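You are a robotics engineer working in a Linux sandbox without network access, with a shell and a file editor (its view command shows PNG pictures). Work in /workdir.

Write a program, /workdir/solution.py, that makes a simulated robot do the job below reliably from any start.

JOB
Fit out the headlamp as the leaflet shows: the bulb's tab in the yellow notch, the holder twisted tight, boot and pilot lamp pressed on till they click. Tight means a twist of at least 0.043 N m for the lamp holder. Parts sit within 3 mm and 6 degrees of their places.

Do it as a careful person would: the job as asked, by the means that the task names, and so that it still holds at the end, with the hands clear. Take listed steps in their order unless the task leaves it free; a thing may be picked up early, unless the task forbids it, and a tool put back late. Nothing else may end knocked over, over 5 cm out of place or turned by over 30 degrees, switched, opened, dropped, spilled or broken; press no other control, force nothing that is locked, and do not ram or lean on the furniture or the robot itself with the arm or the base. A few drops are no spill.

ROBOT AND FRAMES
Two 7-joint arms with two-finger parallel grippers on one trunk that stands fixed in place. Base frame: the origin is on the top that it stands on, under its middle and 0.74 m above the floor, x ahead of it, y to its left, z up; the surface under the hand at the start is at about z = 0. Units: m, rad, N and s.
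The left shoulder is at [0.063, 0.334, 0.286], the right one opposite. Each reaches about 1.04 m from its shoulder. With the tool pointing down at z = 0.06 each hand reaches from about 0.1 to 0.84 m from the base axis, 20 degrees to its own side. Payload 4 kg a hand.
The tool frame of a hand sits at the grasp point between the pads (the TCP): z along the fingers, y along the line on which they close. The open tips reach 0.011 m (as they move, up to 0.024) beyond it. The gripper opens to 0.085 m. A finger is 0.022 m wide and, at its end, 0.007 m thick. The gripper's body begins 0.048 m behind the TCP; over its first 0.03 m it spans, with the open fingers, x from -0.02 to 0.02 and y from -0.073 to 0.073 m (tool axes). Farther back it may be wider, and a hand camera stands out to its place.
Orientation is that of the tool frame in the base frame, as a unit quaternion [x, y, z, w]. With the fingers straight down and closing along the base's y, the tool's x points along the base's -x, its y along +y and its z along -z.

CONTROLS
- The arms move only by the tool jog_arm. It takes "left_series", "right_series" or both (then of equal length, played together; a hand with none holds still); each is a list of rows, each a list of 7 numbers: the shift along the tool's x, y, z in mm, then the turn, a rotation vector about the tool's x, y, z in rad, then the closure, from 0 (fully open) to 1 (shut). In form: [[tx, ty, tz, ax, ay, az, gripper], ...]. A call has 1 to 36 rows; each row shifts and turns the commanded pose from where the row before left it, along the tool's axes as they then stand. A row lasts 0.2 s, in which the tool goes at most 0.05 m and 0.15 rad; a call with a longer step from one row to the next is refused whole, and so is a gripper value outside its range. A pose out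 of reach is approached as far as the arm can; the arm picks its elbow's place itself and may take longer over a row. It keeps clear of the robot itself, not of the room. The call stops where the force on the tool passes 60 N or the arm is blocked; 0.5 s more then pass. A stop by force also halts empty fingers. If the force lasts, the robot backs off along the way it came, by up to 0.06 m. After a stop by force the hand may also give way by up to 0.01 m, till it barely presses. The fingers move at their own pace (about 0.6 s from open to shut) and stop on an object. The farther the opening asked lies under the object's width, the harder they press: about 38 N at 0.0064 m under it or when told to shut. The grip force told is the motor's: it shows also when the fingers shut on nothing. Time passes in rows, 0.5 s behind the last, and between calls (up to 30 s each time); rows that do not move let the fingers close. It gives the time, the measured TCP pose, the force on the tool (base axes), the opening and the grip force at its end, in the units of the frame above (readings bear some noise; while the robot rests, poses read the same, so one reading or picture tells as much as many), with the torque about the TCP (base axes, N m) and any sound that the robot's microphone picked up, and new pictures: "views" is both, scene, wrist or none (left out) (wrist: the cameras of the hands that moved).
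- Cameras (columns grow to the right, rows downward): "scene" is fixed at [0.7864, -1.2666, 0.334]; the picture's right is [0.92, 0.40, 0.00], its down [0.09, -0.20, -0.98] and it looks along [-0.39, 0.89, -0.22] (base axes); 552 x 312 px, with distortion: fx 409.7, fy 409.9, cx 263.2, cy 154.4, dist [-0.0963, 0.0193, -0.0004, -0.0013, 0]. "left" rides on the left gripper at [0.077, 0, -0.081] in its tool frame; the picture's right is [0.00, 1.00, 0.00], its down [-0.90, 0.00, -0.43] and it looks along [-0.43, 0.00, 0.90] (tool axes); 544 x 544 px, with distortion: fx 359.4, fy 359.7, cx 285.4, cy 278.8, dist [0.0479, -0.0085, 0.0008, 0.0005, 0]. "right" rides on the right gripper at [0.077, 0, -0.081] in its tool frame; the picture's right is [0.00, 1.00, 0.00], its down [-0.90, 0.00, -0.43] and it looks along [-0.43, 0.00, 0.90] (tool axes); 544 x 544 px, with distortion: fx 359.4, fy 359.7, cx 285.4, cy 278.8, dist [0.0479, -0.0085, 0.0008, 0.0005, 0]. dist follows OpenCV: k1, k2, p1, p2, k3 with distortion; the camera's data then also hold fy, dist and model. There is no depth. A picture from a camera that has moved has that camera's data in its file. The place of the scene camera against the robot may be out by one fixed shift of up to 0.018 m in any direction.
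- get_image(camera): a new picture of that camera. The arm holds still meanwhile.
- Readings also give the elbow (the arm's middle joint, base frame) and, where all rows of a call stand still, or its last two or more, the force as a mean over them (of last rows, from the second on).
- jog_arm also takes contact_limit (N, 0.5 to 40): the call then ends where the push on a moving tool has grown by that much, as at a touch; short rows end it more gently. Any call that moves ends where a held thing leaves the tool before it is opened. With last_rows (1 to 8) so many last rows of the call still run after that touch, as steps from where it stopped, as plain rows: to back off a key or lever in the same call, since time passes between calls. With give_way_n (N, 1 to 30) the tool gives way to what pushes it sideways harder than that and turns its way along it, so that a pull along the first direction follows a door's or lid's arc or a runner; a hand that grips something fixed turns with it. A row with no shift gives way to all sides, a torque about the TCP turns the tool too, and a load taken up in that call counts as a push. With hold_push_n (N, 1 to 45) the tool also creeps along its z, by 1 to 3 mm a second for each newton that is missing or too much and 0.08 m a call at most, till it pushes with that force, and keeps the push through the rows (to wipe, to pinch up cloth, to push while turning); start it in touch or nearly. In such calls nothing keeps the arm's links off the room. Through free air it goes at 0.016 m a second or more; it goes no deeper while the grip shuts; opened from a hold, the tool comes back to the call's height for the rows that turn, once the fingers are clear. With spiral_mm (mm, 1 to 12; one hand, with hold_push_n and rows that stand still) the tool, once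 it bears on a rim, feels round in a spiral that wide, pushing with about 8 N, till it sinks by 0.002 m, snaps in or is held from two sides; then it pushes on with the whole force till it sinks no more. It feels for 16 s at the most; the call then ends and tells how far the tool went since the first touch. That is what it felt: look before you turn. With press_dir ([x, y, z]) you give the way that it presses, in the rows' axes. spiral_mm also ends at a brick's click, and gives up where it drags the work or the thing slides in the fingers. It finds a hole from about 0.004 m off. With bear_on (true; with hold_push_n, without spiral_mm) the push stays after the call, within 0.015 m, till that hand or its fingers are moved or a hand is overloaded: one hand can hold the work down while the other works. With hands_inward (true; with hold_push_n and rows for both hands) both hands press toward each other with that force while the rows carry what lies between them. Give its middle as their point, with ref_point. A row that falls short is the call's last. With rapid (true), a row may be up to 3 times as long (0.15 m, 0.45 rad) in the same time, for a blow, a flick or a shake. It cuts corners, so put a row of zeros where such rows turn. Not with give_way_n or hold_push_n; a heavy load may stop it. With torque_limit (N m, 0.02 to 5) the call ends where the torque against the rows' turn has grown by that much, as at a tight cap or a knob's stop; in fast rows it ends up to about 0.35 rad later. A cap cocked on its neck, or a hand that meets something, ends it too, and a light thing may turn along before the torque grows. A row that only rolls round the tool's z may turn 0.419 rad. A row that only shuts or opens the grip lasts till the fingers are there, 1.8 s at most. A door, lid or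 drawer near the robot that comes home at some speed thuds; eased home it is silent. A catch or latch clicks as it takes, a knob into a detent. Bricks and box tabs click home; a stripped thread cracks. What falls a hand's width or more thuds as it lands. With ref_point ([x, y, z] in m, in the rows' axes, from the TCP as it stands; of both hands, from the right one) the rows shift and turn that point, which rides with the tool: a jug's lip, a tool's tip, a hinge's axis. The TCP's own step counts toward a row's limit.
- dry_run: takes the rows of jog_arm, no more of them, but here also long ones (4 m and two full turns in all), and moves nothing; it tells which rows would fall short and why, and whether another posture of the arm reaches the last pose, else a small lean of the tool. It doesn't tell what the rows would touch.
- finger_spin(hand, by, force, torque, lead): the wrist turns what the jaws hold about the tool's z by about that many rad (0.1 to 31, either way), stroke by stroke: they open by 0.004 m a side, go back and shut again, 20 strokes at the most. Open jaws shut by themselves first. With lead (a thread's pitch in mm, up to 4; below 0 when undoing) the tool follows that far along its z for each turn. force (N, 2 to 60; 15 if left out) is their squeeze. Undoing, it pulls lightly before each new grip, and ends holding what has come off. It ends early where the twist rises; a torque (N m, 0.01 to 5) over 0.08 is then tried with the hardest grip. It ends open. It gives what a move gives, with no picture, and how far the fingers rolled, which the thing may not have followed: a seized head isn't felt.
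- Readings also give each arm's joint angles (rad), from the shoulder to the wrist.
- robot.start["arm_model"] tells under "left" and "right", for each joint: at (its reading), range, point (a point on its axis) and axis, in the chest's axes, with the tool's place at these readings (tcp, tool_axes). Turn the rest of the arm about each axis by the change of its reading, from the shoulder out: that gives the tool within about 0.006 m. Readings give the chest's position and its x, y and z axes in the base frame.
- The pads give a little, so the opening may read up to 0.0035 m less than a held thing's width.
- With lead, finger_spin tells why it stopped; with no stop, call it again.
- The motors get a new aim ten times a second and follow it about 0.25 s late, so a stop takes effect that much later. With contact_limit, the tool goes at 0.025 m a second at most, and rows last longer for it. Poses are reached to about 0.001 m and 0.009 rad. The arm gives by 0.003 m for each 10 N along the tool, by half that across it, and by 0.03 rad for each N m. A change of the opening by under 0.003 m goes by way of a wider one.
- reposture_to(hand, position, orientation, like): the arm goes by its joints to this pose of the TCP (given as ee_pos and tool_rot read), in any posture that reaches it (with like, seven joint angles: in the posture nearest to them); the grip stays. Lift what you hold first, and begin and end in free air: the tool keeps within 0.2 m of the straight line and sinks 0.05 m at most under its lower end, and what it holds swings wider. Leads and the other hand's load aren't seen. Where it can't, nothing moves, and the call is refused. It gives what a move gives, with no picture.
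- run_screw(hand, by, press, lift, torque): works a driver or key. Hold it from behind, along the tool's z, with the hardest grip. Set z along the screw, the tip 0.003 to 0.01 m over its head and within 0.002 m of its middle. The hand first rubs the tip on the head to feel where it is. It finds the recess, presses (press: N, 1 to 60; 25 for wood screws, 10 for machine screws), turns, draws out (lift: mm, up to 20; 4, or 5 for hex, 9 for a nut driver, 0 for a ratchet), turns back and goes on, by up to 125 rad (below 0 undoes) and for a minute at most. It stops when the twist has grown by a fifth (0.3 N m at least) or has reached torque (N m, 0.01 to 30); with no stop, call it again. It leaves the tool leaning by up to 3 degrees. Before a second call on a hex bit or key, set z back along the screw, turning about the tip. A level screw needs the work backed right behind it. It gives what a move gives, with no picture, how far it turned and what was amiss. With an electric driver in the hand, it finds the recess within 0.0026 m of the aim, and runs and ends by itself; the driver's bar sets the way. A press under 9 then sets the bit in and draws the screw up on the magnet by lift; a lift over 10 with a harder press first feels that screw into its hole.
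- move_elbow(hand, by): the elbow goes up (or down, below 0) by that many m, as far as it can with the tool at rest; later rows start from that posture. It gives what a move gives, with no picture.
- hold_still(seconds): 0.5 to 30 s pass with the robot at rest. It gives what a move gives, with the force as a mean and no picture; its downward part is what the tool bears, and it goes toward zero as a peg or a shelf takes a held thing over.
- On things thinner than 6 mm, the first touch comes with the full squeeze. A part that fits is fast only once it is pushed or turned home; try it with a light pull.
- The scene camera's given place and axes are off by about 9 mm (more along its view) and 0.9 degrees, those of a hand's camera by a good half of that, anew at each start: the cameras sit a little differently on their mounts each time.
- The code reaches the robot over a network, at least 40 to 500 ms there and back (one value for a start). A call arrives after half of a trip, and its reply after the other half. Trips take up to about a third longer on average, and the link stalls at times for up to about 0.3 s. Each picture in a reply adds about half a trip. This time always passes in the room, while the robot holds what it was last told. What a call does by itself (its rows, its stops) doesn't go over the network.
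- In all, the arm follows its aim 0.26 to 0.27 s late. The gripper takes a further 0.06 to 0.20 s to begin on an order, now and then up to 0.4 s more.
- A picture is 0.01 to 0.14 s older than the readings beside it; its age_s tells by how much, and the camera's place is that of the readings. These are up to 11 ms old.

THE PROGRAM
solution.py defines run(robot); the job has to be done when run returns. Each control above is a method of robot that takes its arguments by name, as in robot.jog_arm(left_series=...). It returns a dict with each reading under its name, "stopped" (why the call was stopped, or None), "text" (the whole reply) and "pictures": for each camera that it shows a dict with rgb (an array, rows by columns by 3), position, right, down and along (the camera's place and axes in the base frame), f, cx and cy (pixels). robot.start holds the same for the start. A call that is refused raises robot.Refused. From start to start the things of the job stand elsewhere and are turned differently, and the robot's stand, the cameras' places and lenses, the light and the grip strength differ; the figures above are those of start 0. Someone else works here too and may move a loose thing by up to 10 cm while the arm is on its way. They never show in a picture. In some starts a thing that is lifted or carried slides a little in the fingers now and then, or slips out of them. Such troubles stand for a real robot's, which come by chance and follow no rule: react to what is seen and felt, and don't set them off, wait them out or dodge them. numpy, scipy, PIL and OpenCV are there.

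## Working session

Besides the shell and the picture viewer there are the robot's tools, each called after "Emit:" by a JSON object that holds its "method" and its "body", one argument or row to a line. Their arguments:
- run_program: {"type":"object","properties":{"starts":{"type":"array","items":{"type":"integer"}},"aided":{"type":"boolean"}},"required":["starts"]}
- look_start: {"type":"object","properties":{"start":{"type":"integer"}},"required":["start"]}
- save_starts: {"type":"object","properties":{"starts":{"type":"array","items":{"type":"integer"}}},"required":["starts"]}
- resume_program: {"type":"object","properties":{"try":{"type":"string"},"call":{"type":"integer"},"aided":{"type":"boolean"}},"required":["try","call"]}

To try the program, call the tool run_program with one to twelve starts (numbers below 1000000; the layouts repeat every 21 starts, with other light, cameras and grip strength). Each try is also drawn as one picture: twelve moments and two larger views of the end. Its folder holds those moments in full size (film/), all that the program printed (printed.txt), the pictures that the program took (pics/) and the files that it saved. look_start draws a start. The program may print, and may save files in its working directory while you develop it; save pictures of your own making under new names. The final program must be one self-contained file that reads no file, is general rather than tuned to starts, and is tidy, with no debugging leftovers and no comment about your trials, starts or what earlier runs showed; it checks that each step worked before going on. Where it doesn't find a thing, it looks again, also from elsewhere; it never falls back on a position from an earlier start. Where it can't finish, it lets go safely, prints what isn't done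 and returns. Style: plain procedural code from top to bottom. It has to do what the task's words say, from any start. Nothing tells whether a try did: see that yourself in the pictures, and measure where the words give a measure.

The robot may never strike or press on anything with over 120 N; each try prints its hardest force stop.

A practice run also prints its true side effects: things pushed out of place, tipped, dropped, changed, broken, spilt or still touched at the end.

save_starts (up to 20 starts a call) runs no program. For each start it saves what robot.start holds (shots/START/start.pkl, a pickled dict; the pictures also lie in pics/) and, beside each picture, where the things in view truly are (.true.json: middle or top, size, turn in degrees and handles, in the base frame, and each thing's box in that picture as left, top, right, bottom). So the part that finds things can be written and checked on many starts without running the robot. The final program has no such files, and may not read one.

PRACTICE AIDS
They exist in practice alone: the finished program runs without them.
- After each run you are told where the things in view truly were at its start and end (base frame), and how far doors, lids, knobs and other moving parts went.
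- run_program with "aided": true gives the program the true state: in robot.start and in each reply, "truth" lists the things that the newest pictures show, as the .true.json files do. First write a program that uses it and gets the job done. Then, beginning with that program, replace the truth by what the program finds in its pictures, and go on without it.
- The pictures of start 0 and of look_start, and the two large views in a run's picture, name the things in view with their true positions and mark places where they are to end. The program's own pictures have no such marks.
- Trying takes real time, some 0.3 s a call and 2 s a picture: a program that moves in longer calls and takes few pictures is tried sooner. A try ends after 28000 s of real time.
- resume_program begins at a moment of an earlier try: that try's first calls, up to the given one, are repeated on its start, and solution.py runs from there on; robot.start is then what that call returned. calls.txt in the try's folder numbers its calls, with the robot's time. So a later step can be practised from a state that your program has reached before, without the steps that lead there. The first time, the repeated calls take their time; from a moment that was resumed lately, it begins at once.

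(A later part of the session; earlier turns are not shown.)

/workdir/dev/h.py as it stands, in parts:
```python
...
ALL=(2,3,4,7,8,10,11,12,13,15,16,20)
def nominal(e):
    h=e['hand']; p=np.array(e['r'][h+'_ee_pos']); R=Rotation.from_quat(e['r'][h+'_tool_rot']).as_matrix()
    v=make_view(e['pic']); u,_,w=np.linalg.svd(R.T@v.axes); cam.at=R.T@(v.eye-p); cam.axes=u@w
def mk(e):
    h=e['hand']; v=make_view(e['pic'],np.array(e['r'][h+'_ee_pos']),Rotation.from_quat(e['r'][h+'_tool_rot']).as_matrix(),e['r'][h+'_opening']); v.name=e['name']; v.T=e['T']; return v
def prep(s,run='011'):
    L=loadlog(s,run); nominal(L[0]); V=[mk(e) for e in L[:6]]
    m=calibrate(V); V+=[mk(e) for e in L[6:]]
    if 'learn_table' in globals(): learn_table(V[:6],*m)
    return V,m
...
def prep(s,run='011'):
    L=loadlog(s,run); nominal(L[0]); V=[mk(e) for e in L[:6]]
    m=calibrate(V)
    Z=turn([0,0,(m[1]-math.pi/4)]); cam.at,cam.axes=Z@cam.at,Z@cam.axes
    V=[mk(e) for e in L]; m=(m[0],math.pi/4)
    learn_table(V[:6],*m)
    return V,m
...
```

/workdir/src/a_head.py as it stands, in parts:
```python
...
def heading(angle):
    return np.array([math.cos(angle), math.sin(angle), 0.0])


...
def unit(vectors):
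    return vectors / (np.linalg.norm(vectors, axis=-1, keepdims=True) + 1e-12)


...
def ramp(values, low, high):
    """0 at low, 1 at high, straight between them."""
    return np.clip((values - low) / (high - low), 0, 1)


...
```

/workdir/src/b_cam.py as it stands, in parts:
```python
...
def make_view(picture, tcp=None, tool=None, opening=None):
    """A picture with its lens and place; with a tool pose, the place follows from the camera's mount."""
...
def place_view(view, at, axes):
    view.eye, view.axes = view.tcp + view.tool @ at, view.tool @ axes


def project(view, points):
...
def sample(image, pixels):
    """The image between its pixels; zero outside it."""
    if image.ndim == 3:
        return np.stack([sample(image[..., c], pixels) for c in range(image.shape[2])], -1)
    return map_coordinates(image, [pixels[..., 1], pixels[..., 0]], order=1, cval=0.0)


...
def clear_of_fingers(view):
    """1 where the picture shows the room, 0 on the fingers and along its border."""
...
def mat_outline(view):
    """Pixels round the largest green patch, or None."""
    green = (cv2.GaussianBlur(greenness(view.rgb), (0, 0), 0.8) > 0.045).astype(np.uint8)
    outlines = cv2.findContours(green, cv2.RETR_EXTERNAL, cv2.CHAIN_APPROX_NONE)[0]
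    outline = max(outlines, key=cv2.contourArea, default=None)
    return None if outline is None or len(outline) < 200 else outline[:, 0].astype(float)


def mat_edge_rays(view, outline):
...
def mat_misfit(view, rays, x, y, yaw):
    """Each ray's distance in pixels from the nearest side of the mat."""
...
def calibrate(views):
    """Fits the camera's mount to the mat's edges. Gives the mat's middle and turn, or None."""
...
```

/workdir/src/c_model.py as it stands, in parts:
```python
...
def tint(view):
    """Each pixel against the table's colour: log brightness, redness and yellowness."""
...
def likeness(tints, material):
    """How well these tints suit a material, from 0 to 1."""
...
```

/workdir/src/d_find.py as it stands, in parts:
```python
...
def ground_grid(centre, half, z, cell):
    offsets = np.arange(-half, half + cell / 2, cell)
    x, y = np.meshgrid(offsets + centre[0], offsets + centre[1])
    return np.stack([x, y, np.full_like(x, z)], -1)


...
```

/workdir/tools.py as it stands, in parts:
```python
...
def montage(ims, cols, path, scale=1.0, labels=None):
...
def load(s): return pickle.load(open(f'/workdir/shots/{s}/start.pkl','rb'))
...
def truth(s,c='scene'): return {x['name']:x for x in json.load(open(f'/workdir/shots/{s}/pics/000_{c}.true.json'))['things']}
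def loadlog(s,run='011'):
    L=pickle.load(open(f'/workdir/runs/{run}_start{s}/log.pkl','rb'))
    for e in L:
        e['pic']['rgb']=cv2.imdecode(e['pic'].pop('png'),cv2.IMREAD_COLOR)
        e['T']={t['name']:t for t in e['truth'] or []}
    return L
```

View /workdir/tmp/a.png

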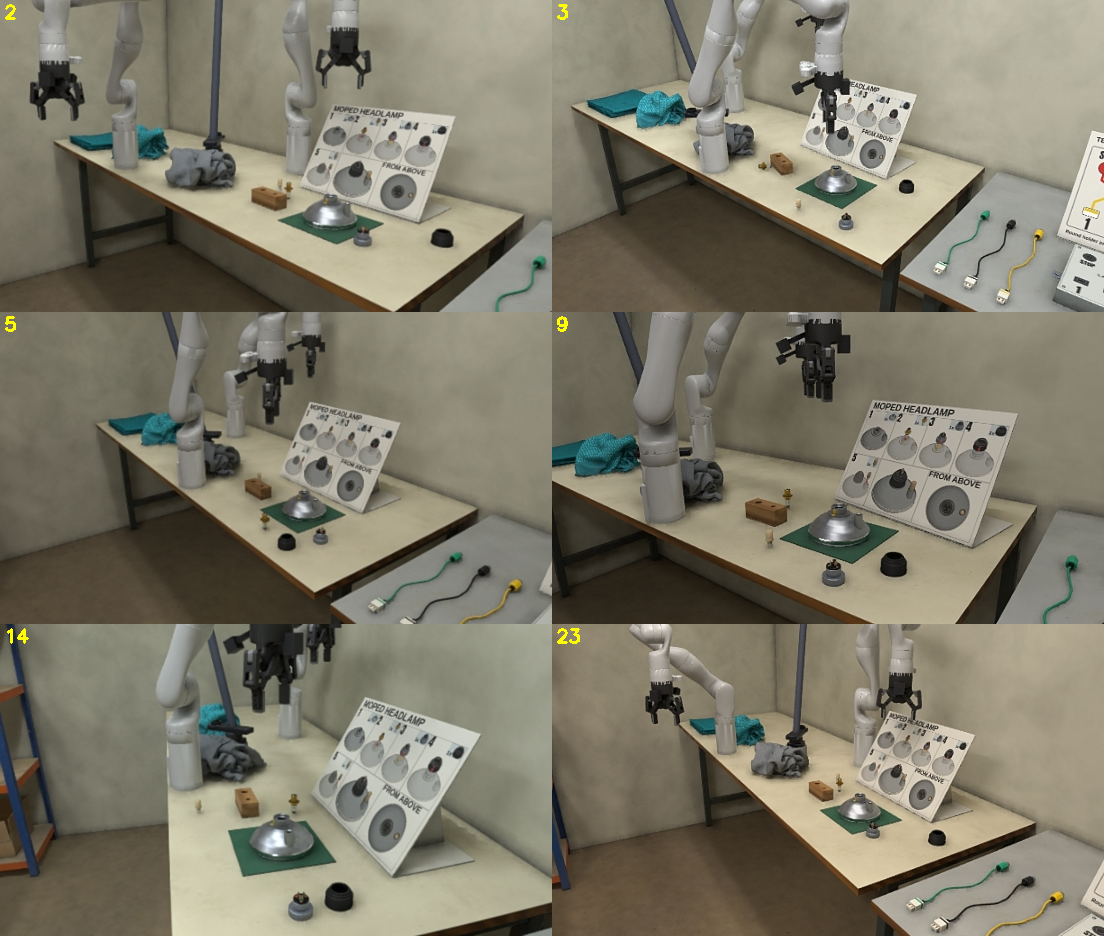

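```bash
cd /workdir; cat > dev/t_lay.py <<'E'
exec(open('/workdir/dev/h.py').read())
for s in range(21):
    T={}
    for c in('left','right','scene'): T.update(truth(s,c))
    L=T['leaflet']; y=np.radians(L['yaw']); ex,ey=heading(y),heading(y+np.pi/2)
    H=np.array(T['headlamp']['centre']); 
    if (H-L['centre'])@ey>0: ey=-ey
    base=np.array([0.06,0.33*np.sign(H[1]),0])
    out=[]
    for n in('headlamp','headlamp bulb','lamp holder','dust boot','pilot lamp','lamp block'):
        if n not in T: out.append('?'); continue
        d=np.array(T[n]['centre'])-L['centre']; out.append('%s(%4.0f,%4.0f) r%.0f'%(n.split()[-1][:4],d@ex*1000,(d@ey+0.0965)*1000,np.linalg.norm((T[n]['centre']-base)[:2])*1000))
    print(s,round(L['yaw']),' '.join(out))
D=[];A=[]
for s in ALL:
    L=loadlog(s); nominal(L[0])
    for e in L:
        v=mk(e); w=make_view(e['pic']); D.append(np.linalg.norm(v.eye-w.eye)); A.append(np.linalg.norm(v.axes-w.axes)/1.414)
print(np.percentile(D,[50,90,99,100])*1000,np.degrees(np.percentile(A,[50,90,99,100])))
print(L[0]['pic'])
E
python dev/t_lay.py | cut -c1-400 | head -30
```

```text
0 -47 head( 110,-177) r453 bulb(-146,-110) r300 hold( 349,-198) r671 boot( 327,-102) r682 lamp(  31,-315) r336 bloc( -92,-218) r256
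1 -42 head(   1,-168) r447 bulb(   9,-322) r429 hold( 171,-334) r591 boot(-164, -93) r341 lamp( -75,-294) r346 bloc(-198,-190) r256
2 45 head(  49,-161) r513 bulb(-147,-111) r336 hold( 182,-205) r647 boot( 304, -69) r698 lamp(-231, -65) r250 bloc(-145,-191) r402
3 -49 head( 118,-148) r443 bulb(-145,-228) r179 hold( 292,-295) r571 boot( 298,  -7) r669 lamp( 138,-331) r415 bloc(-106,-186) r236
4 -26 head( -23,-186) r448 bulb(-143,-114) r342 hold(  96,-360) r585 boot( 248,-166) r721 lamp(-218, -36) r309 bloc(-222,-150) r256
5 -45 head(  93,-130) r453 bulb( 110,-288) r437 hold( 250,-203) r585 boot( 217,-293) r543 lamp(-198,-100) r241 bloc(-112,-164) r256
6 -31 head(  48,-203) r451 bulb( -90, -81) r357 hold( 190,-256) r589 boot(  11,-349) r420 lamp( 117,-369) r527 bloc(-157,-176) r256
7 -46 head(  13,-185) r448 bulb(-211,-348) r187 hold( 177, -96) r634 boot( 258, -86) r712 lamp(-220,-156) r272 bloc(-186,-219) r256
8 -61 head(  83,-166) r451 bulb(-156,-288) r194 hold(  10,-309) r312 boot( 283,-174) r617 lamp(-159,-145) r321 bloc(-109,-328) r200
9 -57 head( -24,-152) r445 bulb(-241,-133) r310 hold( 112,-291) r516 boot( 159,-184) r593 lamp( -76,-300) r332 bloc(-211,-222) r256
10 -66 head(  84,-153) r437 bulb(-212,-118) r334 hold(  26,-318) r294 boot( 154,-295) r420 lamp( 305,-137) r625 bloc( -86,-243) r256
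11 -49 head( 136,-163) r446 bulb( 140,-337) r402 hold( 307,-162) r603 boot( 365, -62) r696 lamp(-143,-203) r202 bloc( -57,-212) r256
12 -37 head(  30,-191) r452 bulb(-113,-155) r330 hold( 229,-218) r642 boot(  68,-334) r476 lamp( 128, -84) r579 bloc(-175,-196) r256
13 -50 head(   5,-173) r448 bulb(-171,-307) r232 hold( 204,-219) r616 boot( 113,-323) r505 lamp(-198,-134) r315 bloc(-188,-227) r256
14 -43 head(  31,-160) r453 bulb(-111, -82) r370 hold( 250,-197) r654 boot( 243,-125) r665 lamp(-188,-313) r203 bloc(-172,-191) r256
15 -54 head( -30,-195) r448 bulb(-237,-175) r308 hold(-103,-349) r320 boot( 166,-185) r628 lamp(-180,-308) r262 bloc(-223,-256) r256
16 -48 head(  81,-175) r448 bulb( 163, -47) r582 hold( 178,-338) r502 boot( 320,-210) r662 lamp(-120,-159) r291 bloc( -95,-119) r337Traceback (most recent call last):
  File "/workdir/dev/t_lay.py", line 5, in <module>
    L=T['leaflet']; y=np.radians(L['yaw']); ex,ey=heading(y),heading(y+np.pi/2)
      ~^^^^^^^^^^^
KeyError: 'leaflet'
```

```bash
cd /workdir; sed -i 's/^for s in range(21):/for s in []:/' dev/t_lay.py; python dev/t_lay.py | cut -c1-300 | head -8; cat runs/011_start0/calls.txt 2>/dev/null | head -5; grep -h "heard\|stopped\|left the tool" runs/011_start{11,4,20}/printed.txt | cut -c1-420 | head -20
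```

```text
[2.03 2.72 3.33 4.02] [0.2  0.35 0.47 0.59]
{'position': array([ 0.41, -0.54,  0.35]), 'right': array([-0.45,  0.89,  0.  ]), 'down': array([0.81, 0.41, 0.43]), 'along': array([ 0.38,  0.19, -0.9 ]), 'f': 359.4, 'cx': 285.4, 'cy': 278.8, 'fy': 359.7, 'dist': array([ 0.05, -0.01,  0.  ,  0.  ,  0.  ]), 'model': 'radial', 'age_s': 0.021, 'rgb':
        [218, 204, 176],
        [219, 204, 176],
        ...,
        [183, 171, 145],
        [182, 170, 144],
        [183, 170, 145]],
move err [2.1 0.1 1.2] [ 3. -3.  1.] t 54.6 p [ 589.5 -622.   161.2] yaw 150.9 z [0.003 0.003] F [0.7, -0.1, -0.5] M [0.0, 0.01, 0.0] op 0.0182 0.1 j [-0.6, 0.8, -0.1, 1.1, 0.1, 1.2, -0.1] ['stopped in row 4 (right hand): the held thing left the tool; the commanded pose is now the measured one']
still {'hold_push_n': 12, 'press_dir': [-0.18168542826489653, 0.0, 0.9833567029090722]} t 88.3 p [ 474.3 -496.5   83.4] yaw 130.1 z [ 0.12  -0.135] F [-4.5, -0.2, 11.1] M [0.16, 0.0, 0.0] op 0.0474 38.8 j [-0.3, 0.5, 0.1, 2.0, 0.1, 0.5, -0.7] ['heard: snap']
still {'hold_push_n': 11, 'press_dir': [0.27308366336088646, -0.0006985875120976703, 0.9619900336182728]} t 109.5 p [ 509.  -537.3   94.8] yaw 130.1 z [-0.172  0.207] F [-3.8, 1.0, 11.4] M [0.1, 0.05, 0.03] op 0.0161 31.8 j [-0.5, 0.8, -0.0, 1.3, -0.1, 1.2, -0.3] ['heard: snap']
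twist t 123.7 p [ 473.1 -501.9   97.8] yaw 83.8 z [0.004 0.001] F [0.5, 0.4, 0.0] M [0.01, -0.01, -0.01] op 0.0266 26.0 j [-0.3, 0.6, 0.2, 1.8, -0.1, 0.8, -1.2] ['stopped in row 15 (right hand): the torque grew by the amount asked; the commanded pose is now the measured one']
still {'hold_push_n': 12, 'press_dir': [-0.25961405747731137, 0.00011801911909728457, 0.9657124454161575]} t 166.4 p [ 471.6 -500.1   83.6] yaw 135.0 z [ 0.182 -0.178] F [-1.9, 0.8, 12.1] M [0.07, 0.13, -0.05] op 0.0476 29.3 j [-0.3, 0.5, 0.1, 2.1, 0.2, 0.3, -0.7] ['heard: snap']
still {'hold_push_n': 11} t 195.5 p [ 509.7 -538.2   92.5] yaw 135.3 z [-0.008 -0.003] F [-1.1, 0.6, 11.9] M [0.07, 0.06, -0.04] op 0.016 30.1 j [-0.4, 0.7, -0.0, 1.6, 0.0, 0.8, -0.4] ['heard: snap']
twist t 76.7 p [ 482.7 -509.9   98.9] yaw 171.5 z [ 0.002 -0.002] F [0.8, 0.1, 1.3] M [0.04, -0.03, -0.02] op 0.0266 38.6 j [-0.3, 0.6, 0.1, 1.8, -0.1, 0.8, 0.3] ['stopped in row 11 (right hand): the torque grew by the amount asked; the commanded pose is now the measured one']
still {'hold_push_n': 12} t 103.0 p [ 483.2 -510.6   82.4] yaw 135.3 z [0.002 0.004] F [-1.9, 0.6, 11.0] M [0.05, 0.13, 0.03] op 0.0478 37.1 j [-0.3, 0.6, 0.2, 1.8, -0.2, 0.8, -0.2] ['heard: snap']
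still {'hold_push_n': 11, 'press_dir': [0.36909239068459576, 0.0, 0.9293927087828535]} t 122.9 p [ 521.4 -548.5   95.3] yaw 135.0 z [-0.268  0.262] F [-4.0, 1.1, 12.0] M [0.04, 0.02, -0.01] op 0.0161 29.0 j [-0.4, 1.0, 0.2, 1.1, -0.3, 1.5, -0.1] ['heard: snap']
```

```bash
cd /workdir; cat > dev/t_x.py <<'E'
exec(open('/workdir/dev/h.py').read())
L=loadlog(4)
for e in L[:14]:
    h=e['hand']; p=np.array(e['r'][h+'_ee_pos']); R=Rotation.from_quat(e['r'][h+'_tool_rot']).as_matrix(); w=make_view(e['pic'])
    N=np.array([[0,1,0],[-0.9027,0,-0.4302],[-0.4302,0,0.9027]]).T
    print(e['name'][:20].ljust(20),R.T@(w.eye-p)*1000,(w.eye-p-R@[0.077,0,-0.081])*1000,np.degrees(Rotation.from_matrix(N.T@R.T@w.axes).as_rotvec()),np.degrees(Rotation.from_matrix(w.axes@N.T@R.T).as_rotvec()))
print(np.array2string(L[0]['pic']['position'],precision=6))
for s in (0,5,9):
    S=load(s); w=make_view(S['pictures']['right']); p=np.array(S['right_ee_pos']); R=Rotation.from_quat(S['right_tool_rot']).as_matrix()
    print(R.T@(w.eye-p)*1000,np.degrees(Rotation.from_matrix(N.T@R.T@w.axes).as_rotvec()))
E
python dev/t_x.py
```

```text
survey0              [ 75.52   0.25 -81.05] [1.2  0.9  0.05] [-0.12 -0.19 -0.08] [-0.13 -0.21 -0.01]
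survey1              [ 75.92  -0.8  -81.  ] [ 0.98  0.9  -0.16] [-0.01 -0.16 -0.02] [-0.02 -0.16 -0.03]
survey2              [ 77.3   -0.95 -81.  ] [0.91 0.41 0.  ] [ 0.17 -0.08  0.13] [-0.12 -0.12 -0.15]
survey3              [ 77.72  -0.38 -80.65] [ 0.74  0.42 -0.25] [ 0.18 -0.01  0.06] [ 0.   -0.18 -0.06]
survey4              [ 78.18   1.15 -81.25] [1.62 0.32 0.25] [0.1  0.06 0.09] [ 0.03 -0.13 -0.06]
survey5              [ 77.23   2.19 -80.39] [ 1.99  0.97 -0.56] [-0.15 -0.02  0.2 ] [-0.13 -0.08 -0.2 ]
neck                 [ 78.37  -0.27 -80.51] [ 1.2   0.81 -0.27] [ 0.02  0.19 -0.1 ] [-0.13 -0.08  0.15]
headlamp bulb/look1  [ 78.32  -0.74 -81.09] [1.42 0.52 0.09] [ 0.07  0.03 -0.1 ] [ 0.01 -0.07  0.11]
headlamp bulb/look2  [ 78.04   0.67 -81.2 ] [1.1  0.57 0.2 ] [-0.    0.2   0.06] [-0.1  -0.18  0.03]
headlamp bulb/at     [ 78.01   0.9  -81.48] [1.28 0.43 0.48] [0.07 0.1  0.04] [ 0.01 -0.13  0.  ]
headlamp bulb/held   [ 78.06   0.99 -81.28] [1.38 0.43 0.28] [0.08 0.1  0.05] [ 0.01 -0.14  0.  ]
headlamp bulb/lift   [ 77.97   1.04 -80.58] [ 1.38  0.33 -0.42] [0.07 0.08 0.04] [ 0.02 -0.12 -0.  ]
headlamp bulb/over   [ 75.03   0.26 -80.85] [ 1.9   0.56 -0.15] [-0.2  -0.09 -0.04] [-0.06 -0.21 -0.  ]
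headlamp bulb/near   [ 75.76   0.39 -81.2 ] [1.16 0.57 0.2 ] [-0.11 -0.09 -0.05] [-0.09 -0.12  0.  ]
[ 0.4072 -0.5362  0.3519]
[ 77.1    1.15 -81.1 ] [-0.01 -0.13  0.03]
[ 75.8   0.6 -81.4] [-0.03  0.03 -0.07]
[ 75.5   0.4 -81.1] [ 0.    0.   -0.06]
```

```bash
cd /workdir; cat > dev/t_x.py <<'E'
exec(open('/workdir/dev/h.py').read())
N=np.array([[0,1,0],[-0.9027,0,-0.4302],[-0.4302,0,0.9027]]).T; N=unit(N.T).T; A=np.array([0.077,0,-0.081])
for s in ALL:
    L=loadlog(s); out=[]
    for mode in (0,1):
        cam.at,cam.axes=A.copy(),N.copy()
        def mk2(e):
            v=mk(e)
            if mode:
                w=make_view(e['pic']); u,_,ww=np.linalg.svd(w.axes@N.T); v.tool=u@ww; v.tcp=w.eye-v.tool@A; place_view(v,cam.at,cam.axes)
            return v
        V=[mk2(e) for e in L[:7]]; m=calibrate(V[:6])
        res=np.concatenate([mat_misfit(v,mat_edge_rays(v,mat_outline(v)),m[0][0],m[0][1],m[1]) for v in V[:6]])
        out.append('%.3f'%np.median(np.abs(res))); out.append(str(m[0][:2]*1000))
    print(s,out)
E
python dev/t_x.py
```

```text
2 ['0.174', '[572.31 403.91]', '0.104', '[572.19 404.23]']
3 ['0.216', '[ 473.95 -501.87]', '0.138', '[ 472.78 -503.13]']
4 ['0.170', '[ 473.9 -501.9]', '0.114', '[ 476.05 -501.54]']
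7 ['0.163', '[ 474.   -501.82]', '0.107', '[ 472.57 -502.23]']
8 ['0.172', '[ 474.13 -501.81]', '0.108', '[ 474.66 -503.23]']
10 ['0.261', '[ 474.03 -501.74]', '0.120', '[ 473.38 -500.53]']
11 ['0.181', '[ 473.87 -501.66]', '0.111', '[ 473.78 -500.99]']
12 ['0.189', '[ 473.87 -501.91]', '0.099', '[ 473.74 -501.1 ]']
13 ['0.169', '[ 474.07 -501.74]', '0.136', '[ 474.48 -503.43]']
15 ['0.194', '[ 474.07 -501.94]', '0.095', '[ 473.58 -502.  ]']
16 ['0.191', '[ 473.95 -501.94]', '0.153', '[ 473.62 -500.55]']
20 ['0.223', '[ 473.8  -501.79]', '0.108', '[ 475.02 -501.84]']
```

```bash
cd /workdir; grep -l -i "dry" runs/*/calls.txt; grep -h -i -m6 "fall short\|would" runs/*/printed.txt | cut -c1-700 | head -14; head -c 1500 runs/011_start20/calls.txt; grep -h "elbow" runs/011_start*/printed.txt | cut -c1-400 | head -5
```

```text
1 1.5 s jog_arm
2 1.6 s get_image
3 3.8 s jog_arm
4 3.9 s get_image
5 6.3 s jog_arm
6 6.4 s get_image
7 8.6 s jog_arm
8 8.7 s get_image
9 10.9 s jog_arm
10 11.0 s get_image
11 13.2 s jog_arm
12 13.3 s get_image
13 16.3 s jog_arm
14 16.4 s get_image
15 18.2 s jog_arm
16 18.4 s get_image
17 19.8 s jog_arm
18 19.9 s get_image
19 22.3 s jog_arm
20 22.4 s get_image
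21 23.8 s jog_arm
22 23.9 s get_image
23 25.3 s jog_arm
24 25.4 s get_image
25 30.6 s jog_arm
26 30.7 s get_image
27 31.9 s jog_arm
28 32.8 s jog_arm
29 32.9 s get_image
30 33.9 s jog_arm
31 34.8 s jog_arm
32 34.9 s get_image
33 37.6 s jog_arm
34 39.1 s jog_arm
35 39.3 s get_image
36 40.4 s jog_arm
37 40.6 s get_image
38 42.9 s move_elbow
39 46.6 s jog_arm
40 46.7 s get_image
41 47.9 s jog_arm
42 48.0 s get_image
43 50.4 s jog_arm
44 50.5 s get_image
45 52.4 s jog_arm
46 52.5 s get_image
47 54.1 s jog_arm
48 54.2 s get_image
49 56.0 s jog_arm
50 56.2 s get_image
51 57.3 s jog_arm
52 57.5 s get_image
53 58.5 s jog_arm
54 58.6 s get_image
55 61.2 s jog_arm
56 61.3 s get_image
57 62.9 s jog_arm
58 63.8 s jog_arm
59 68.6 s jog_arm
60 68.8 s get_image
61 70.9 s jog_arm
62 72.7 s jog_arm
63 72.8 s get_image
64 76.7 s jog_arm
65 76.8 s get_image
66 78.2 s jog_arm
67 79.6 s jog_arm
68 79.8 s get_image
69 81.3 s jog_arm
70 81.5 s get_image
71 83.1 s jog_arm
72 83.2 s get_image
73 84.8 s jog_arm
74 84.9 s get_image
75 86.1 s jog_arm
76 86.2 s get_image
77 88.0 s jog_arm
78 88.2 s get_image
79 89.5 s jog_arm
80 89.7 s get_image
81elbow t 56.2 p [ 462.4 -502.   148.7] yaw 107.0 z [ 0.003 -0.002] F [0.3, 0.5, -0.5] M [0.01, -0.02, -0.02] op 0.0296 0.1 j [-0.1, 0.5, 0.4, 1.8, -0.3, 0.9, -0.6] ['right hand out of reach, approached as far as the arm can: row 1']
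elbow t 135.1 p [ 462.6 -502.   146.9] yaw 78.9 z [-0.    -0.003] F [0.2, -0.2, 0.4] M [0.01, -0.01, 0.03] op 0.0505 0.1 j [-0.7, 0.5, -0.5, 1.8, 0.3, 0.9, -1.6] ['right hand out of reach, approached as far as the arm can: row 1']
elbow t 167.1 p [ 461.2 -502.   145.4] yaw 134.4 z [ 0.004 -0.002] F [0.6, -0.5, -0.3] M [0.05, 0.02, 0.0] op 0.07 0.1 j [-0.7, 0.5, -0.4, 1.8, 0.3, 0.9, -0.6] ['right hand out of reach, approached as far as the arm can: row 1']
elbow t 42.9 p [ 473.  -496.4  148.9] yaw 39.2 z [0.001 0.004] F [0.4, 0.3, -0.2] M [0.01, 0.01, -0.02] op 0.0299 0.2 j [-0.1, 0.5, 0.4, 1.8, -0.2, 0.9, -1.8] ['right hand out of reach, approached as far as the arm can: row 1']
elbow t 53.1 p [ 477.7 -503.5  147.7] yaw -54.9 z [-0.001 -0.002] F [-0.1, 0.3, 0.5] M [0.01, 0.01, -0.02] op 0.0294 0.1 j [-0.6, 0.5, -0.3, 1.7, 0.2, 0.9, 2.4] ['right hand out of reach, approached as far as the arm can: row 1']
```

```bash
cd /workdir; cat > dev/t_map.py <<'E'
exec(open('/workdir/dev/h.py').read())
ims=[];lab=[]
for s in (2,3,8,16,10,12):
    V,m=prep(s)
    grid=ground_grid(m[0],0.48,0,0.003); free=np.zeros(grid.shape[:2]); tot=0;cnt=0
    t0=time.time()
    for v in V:
        if not(v.name.startswith('survey') or v.name.endswith('look1')): continue
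        px=project(v,grid); front=((grid-v.eye)@v.axes[:,2]>0.55*np.linalg.norm(grid-v.eye,axis=2))
        cl=sample(clear_of_fingers(v),px)*front
        t=tint(v); g=likeness(t,GROUND)*np.maximum(ramp(t[...,2]+0.07*t[...,0],-0.035,-0.02),ramp(t[...,1],-0.15,-0.25))
        free=np.maximum(free,sample(g,px)*cl)
    print(time.time()-t0)
    im=np.dstack([(free*255).astype(np.uint8)]*3)
    for n,t in V[2].T.items() | V[0].T.items() if False else {**V[0].T,**V[2].T,**V[4].T}.items():
        if 'size' not in t: continue
        b=cv2.boxPoints(((t['centre'][0],t['centre'][1]),tuple(t['size'][:2]),t['yaw'])); b=(b-grid[0,0,:2])/0.003
        cv2.polylines(im,[np.round(b).astype(np.int32)],True,(255,0,0),1)
    ims.append(im[::-1]); lab.append(s)
montage(ims,3,'tmp/a.png',1.3,lab)
E
python dev/t_map.py
```

```text
0.49135804176330566
0.6360564231872559
0.5867390632629395
0.569972038269043
0.5987625122070312
0.52056884765625
```

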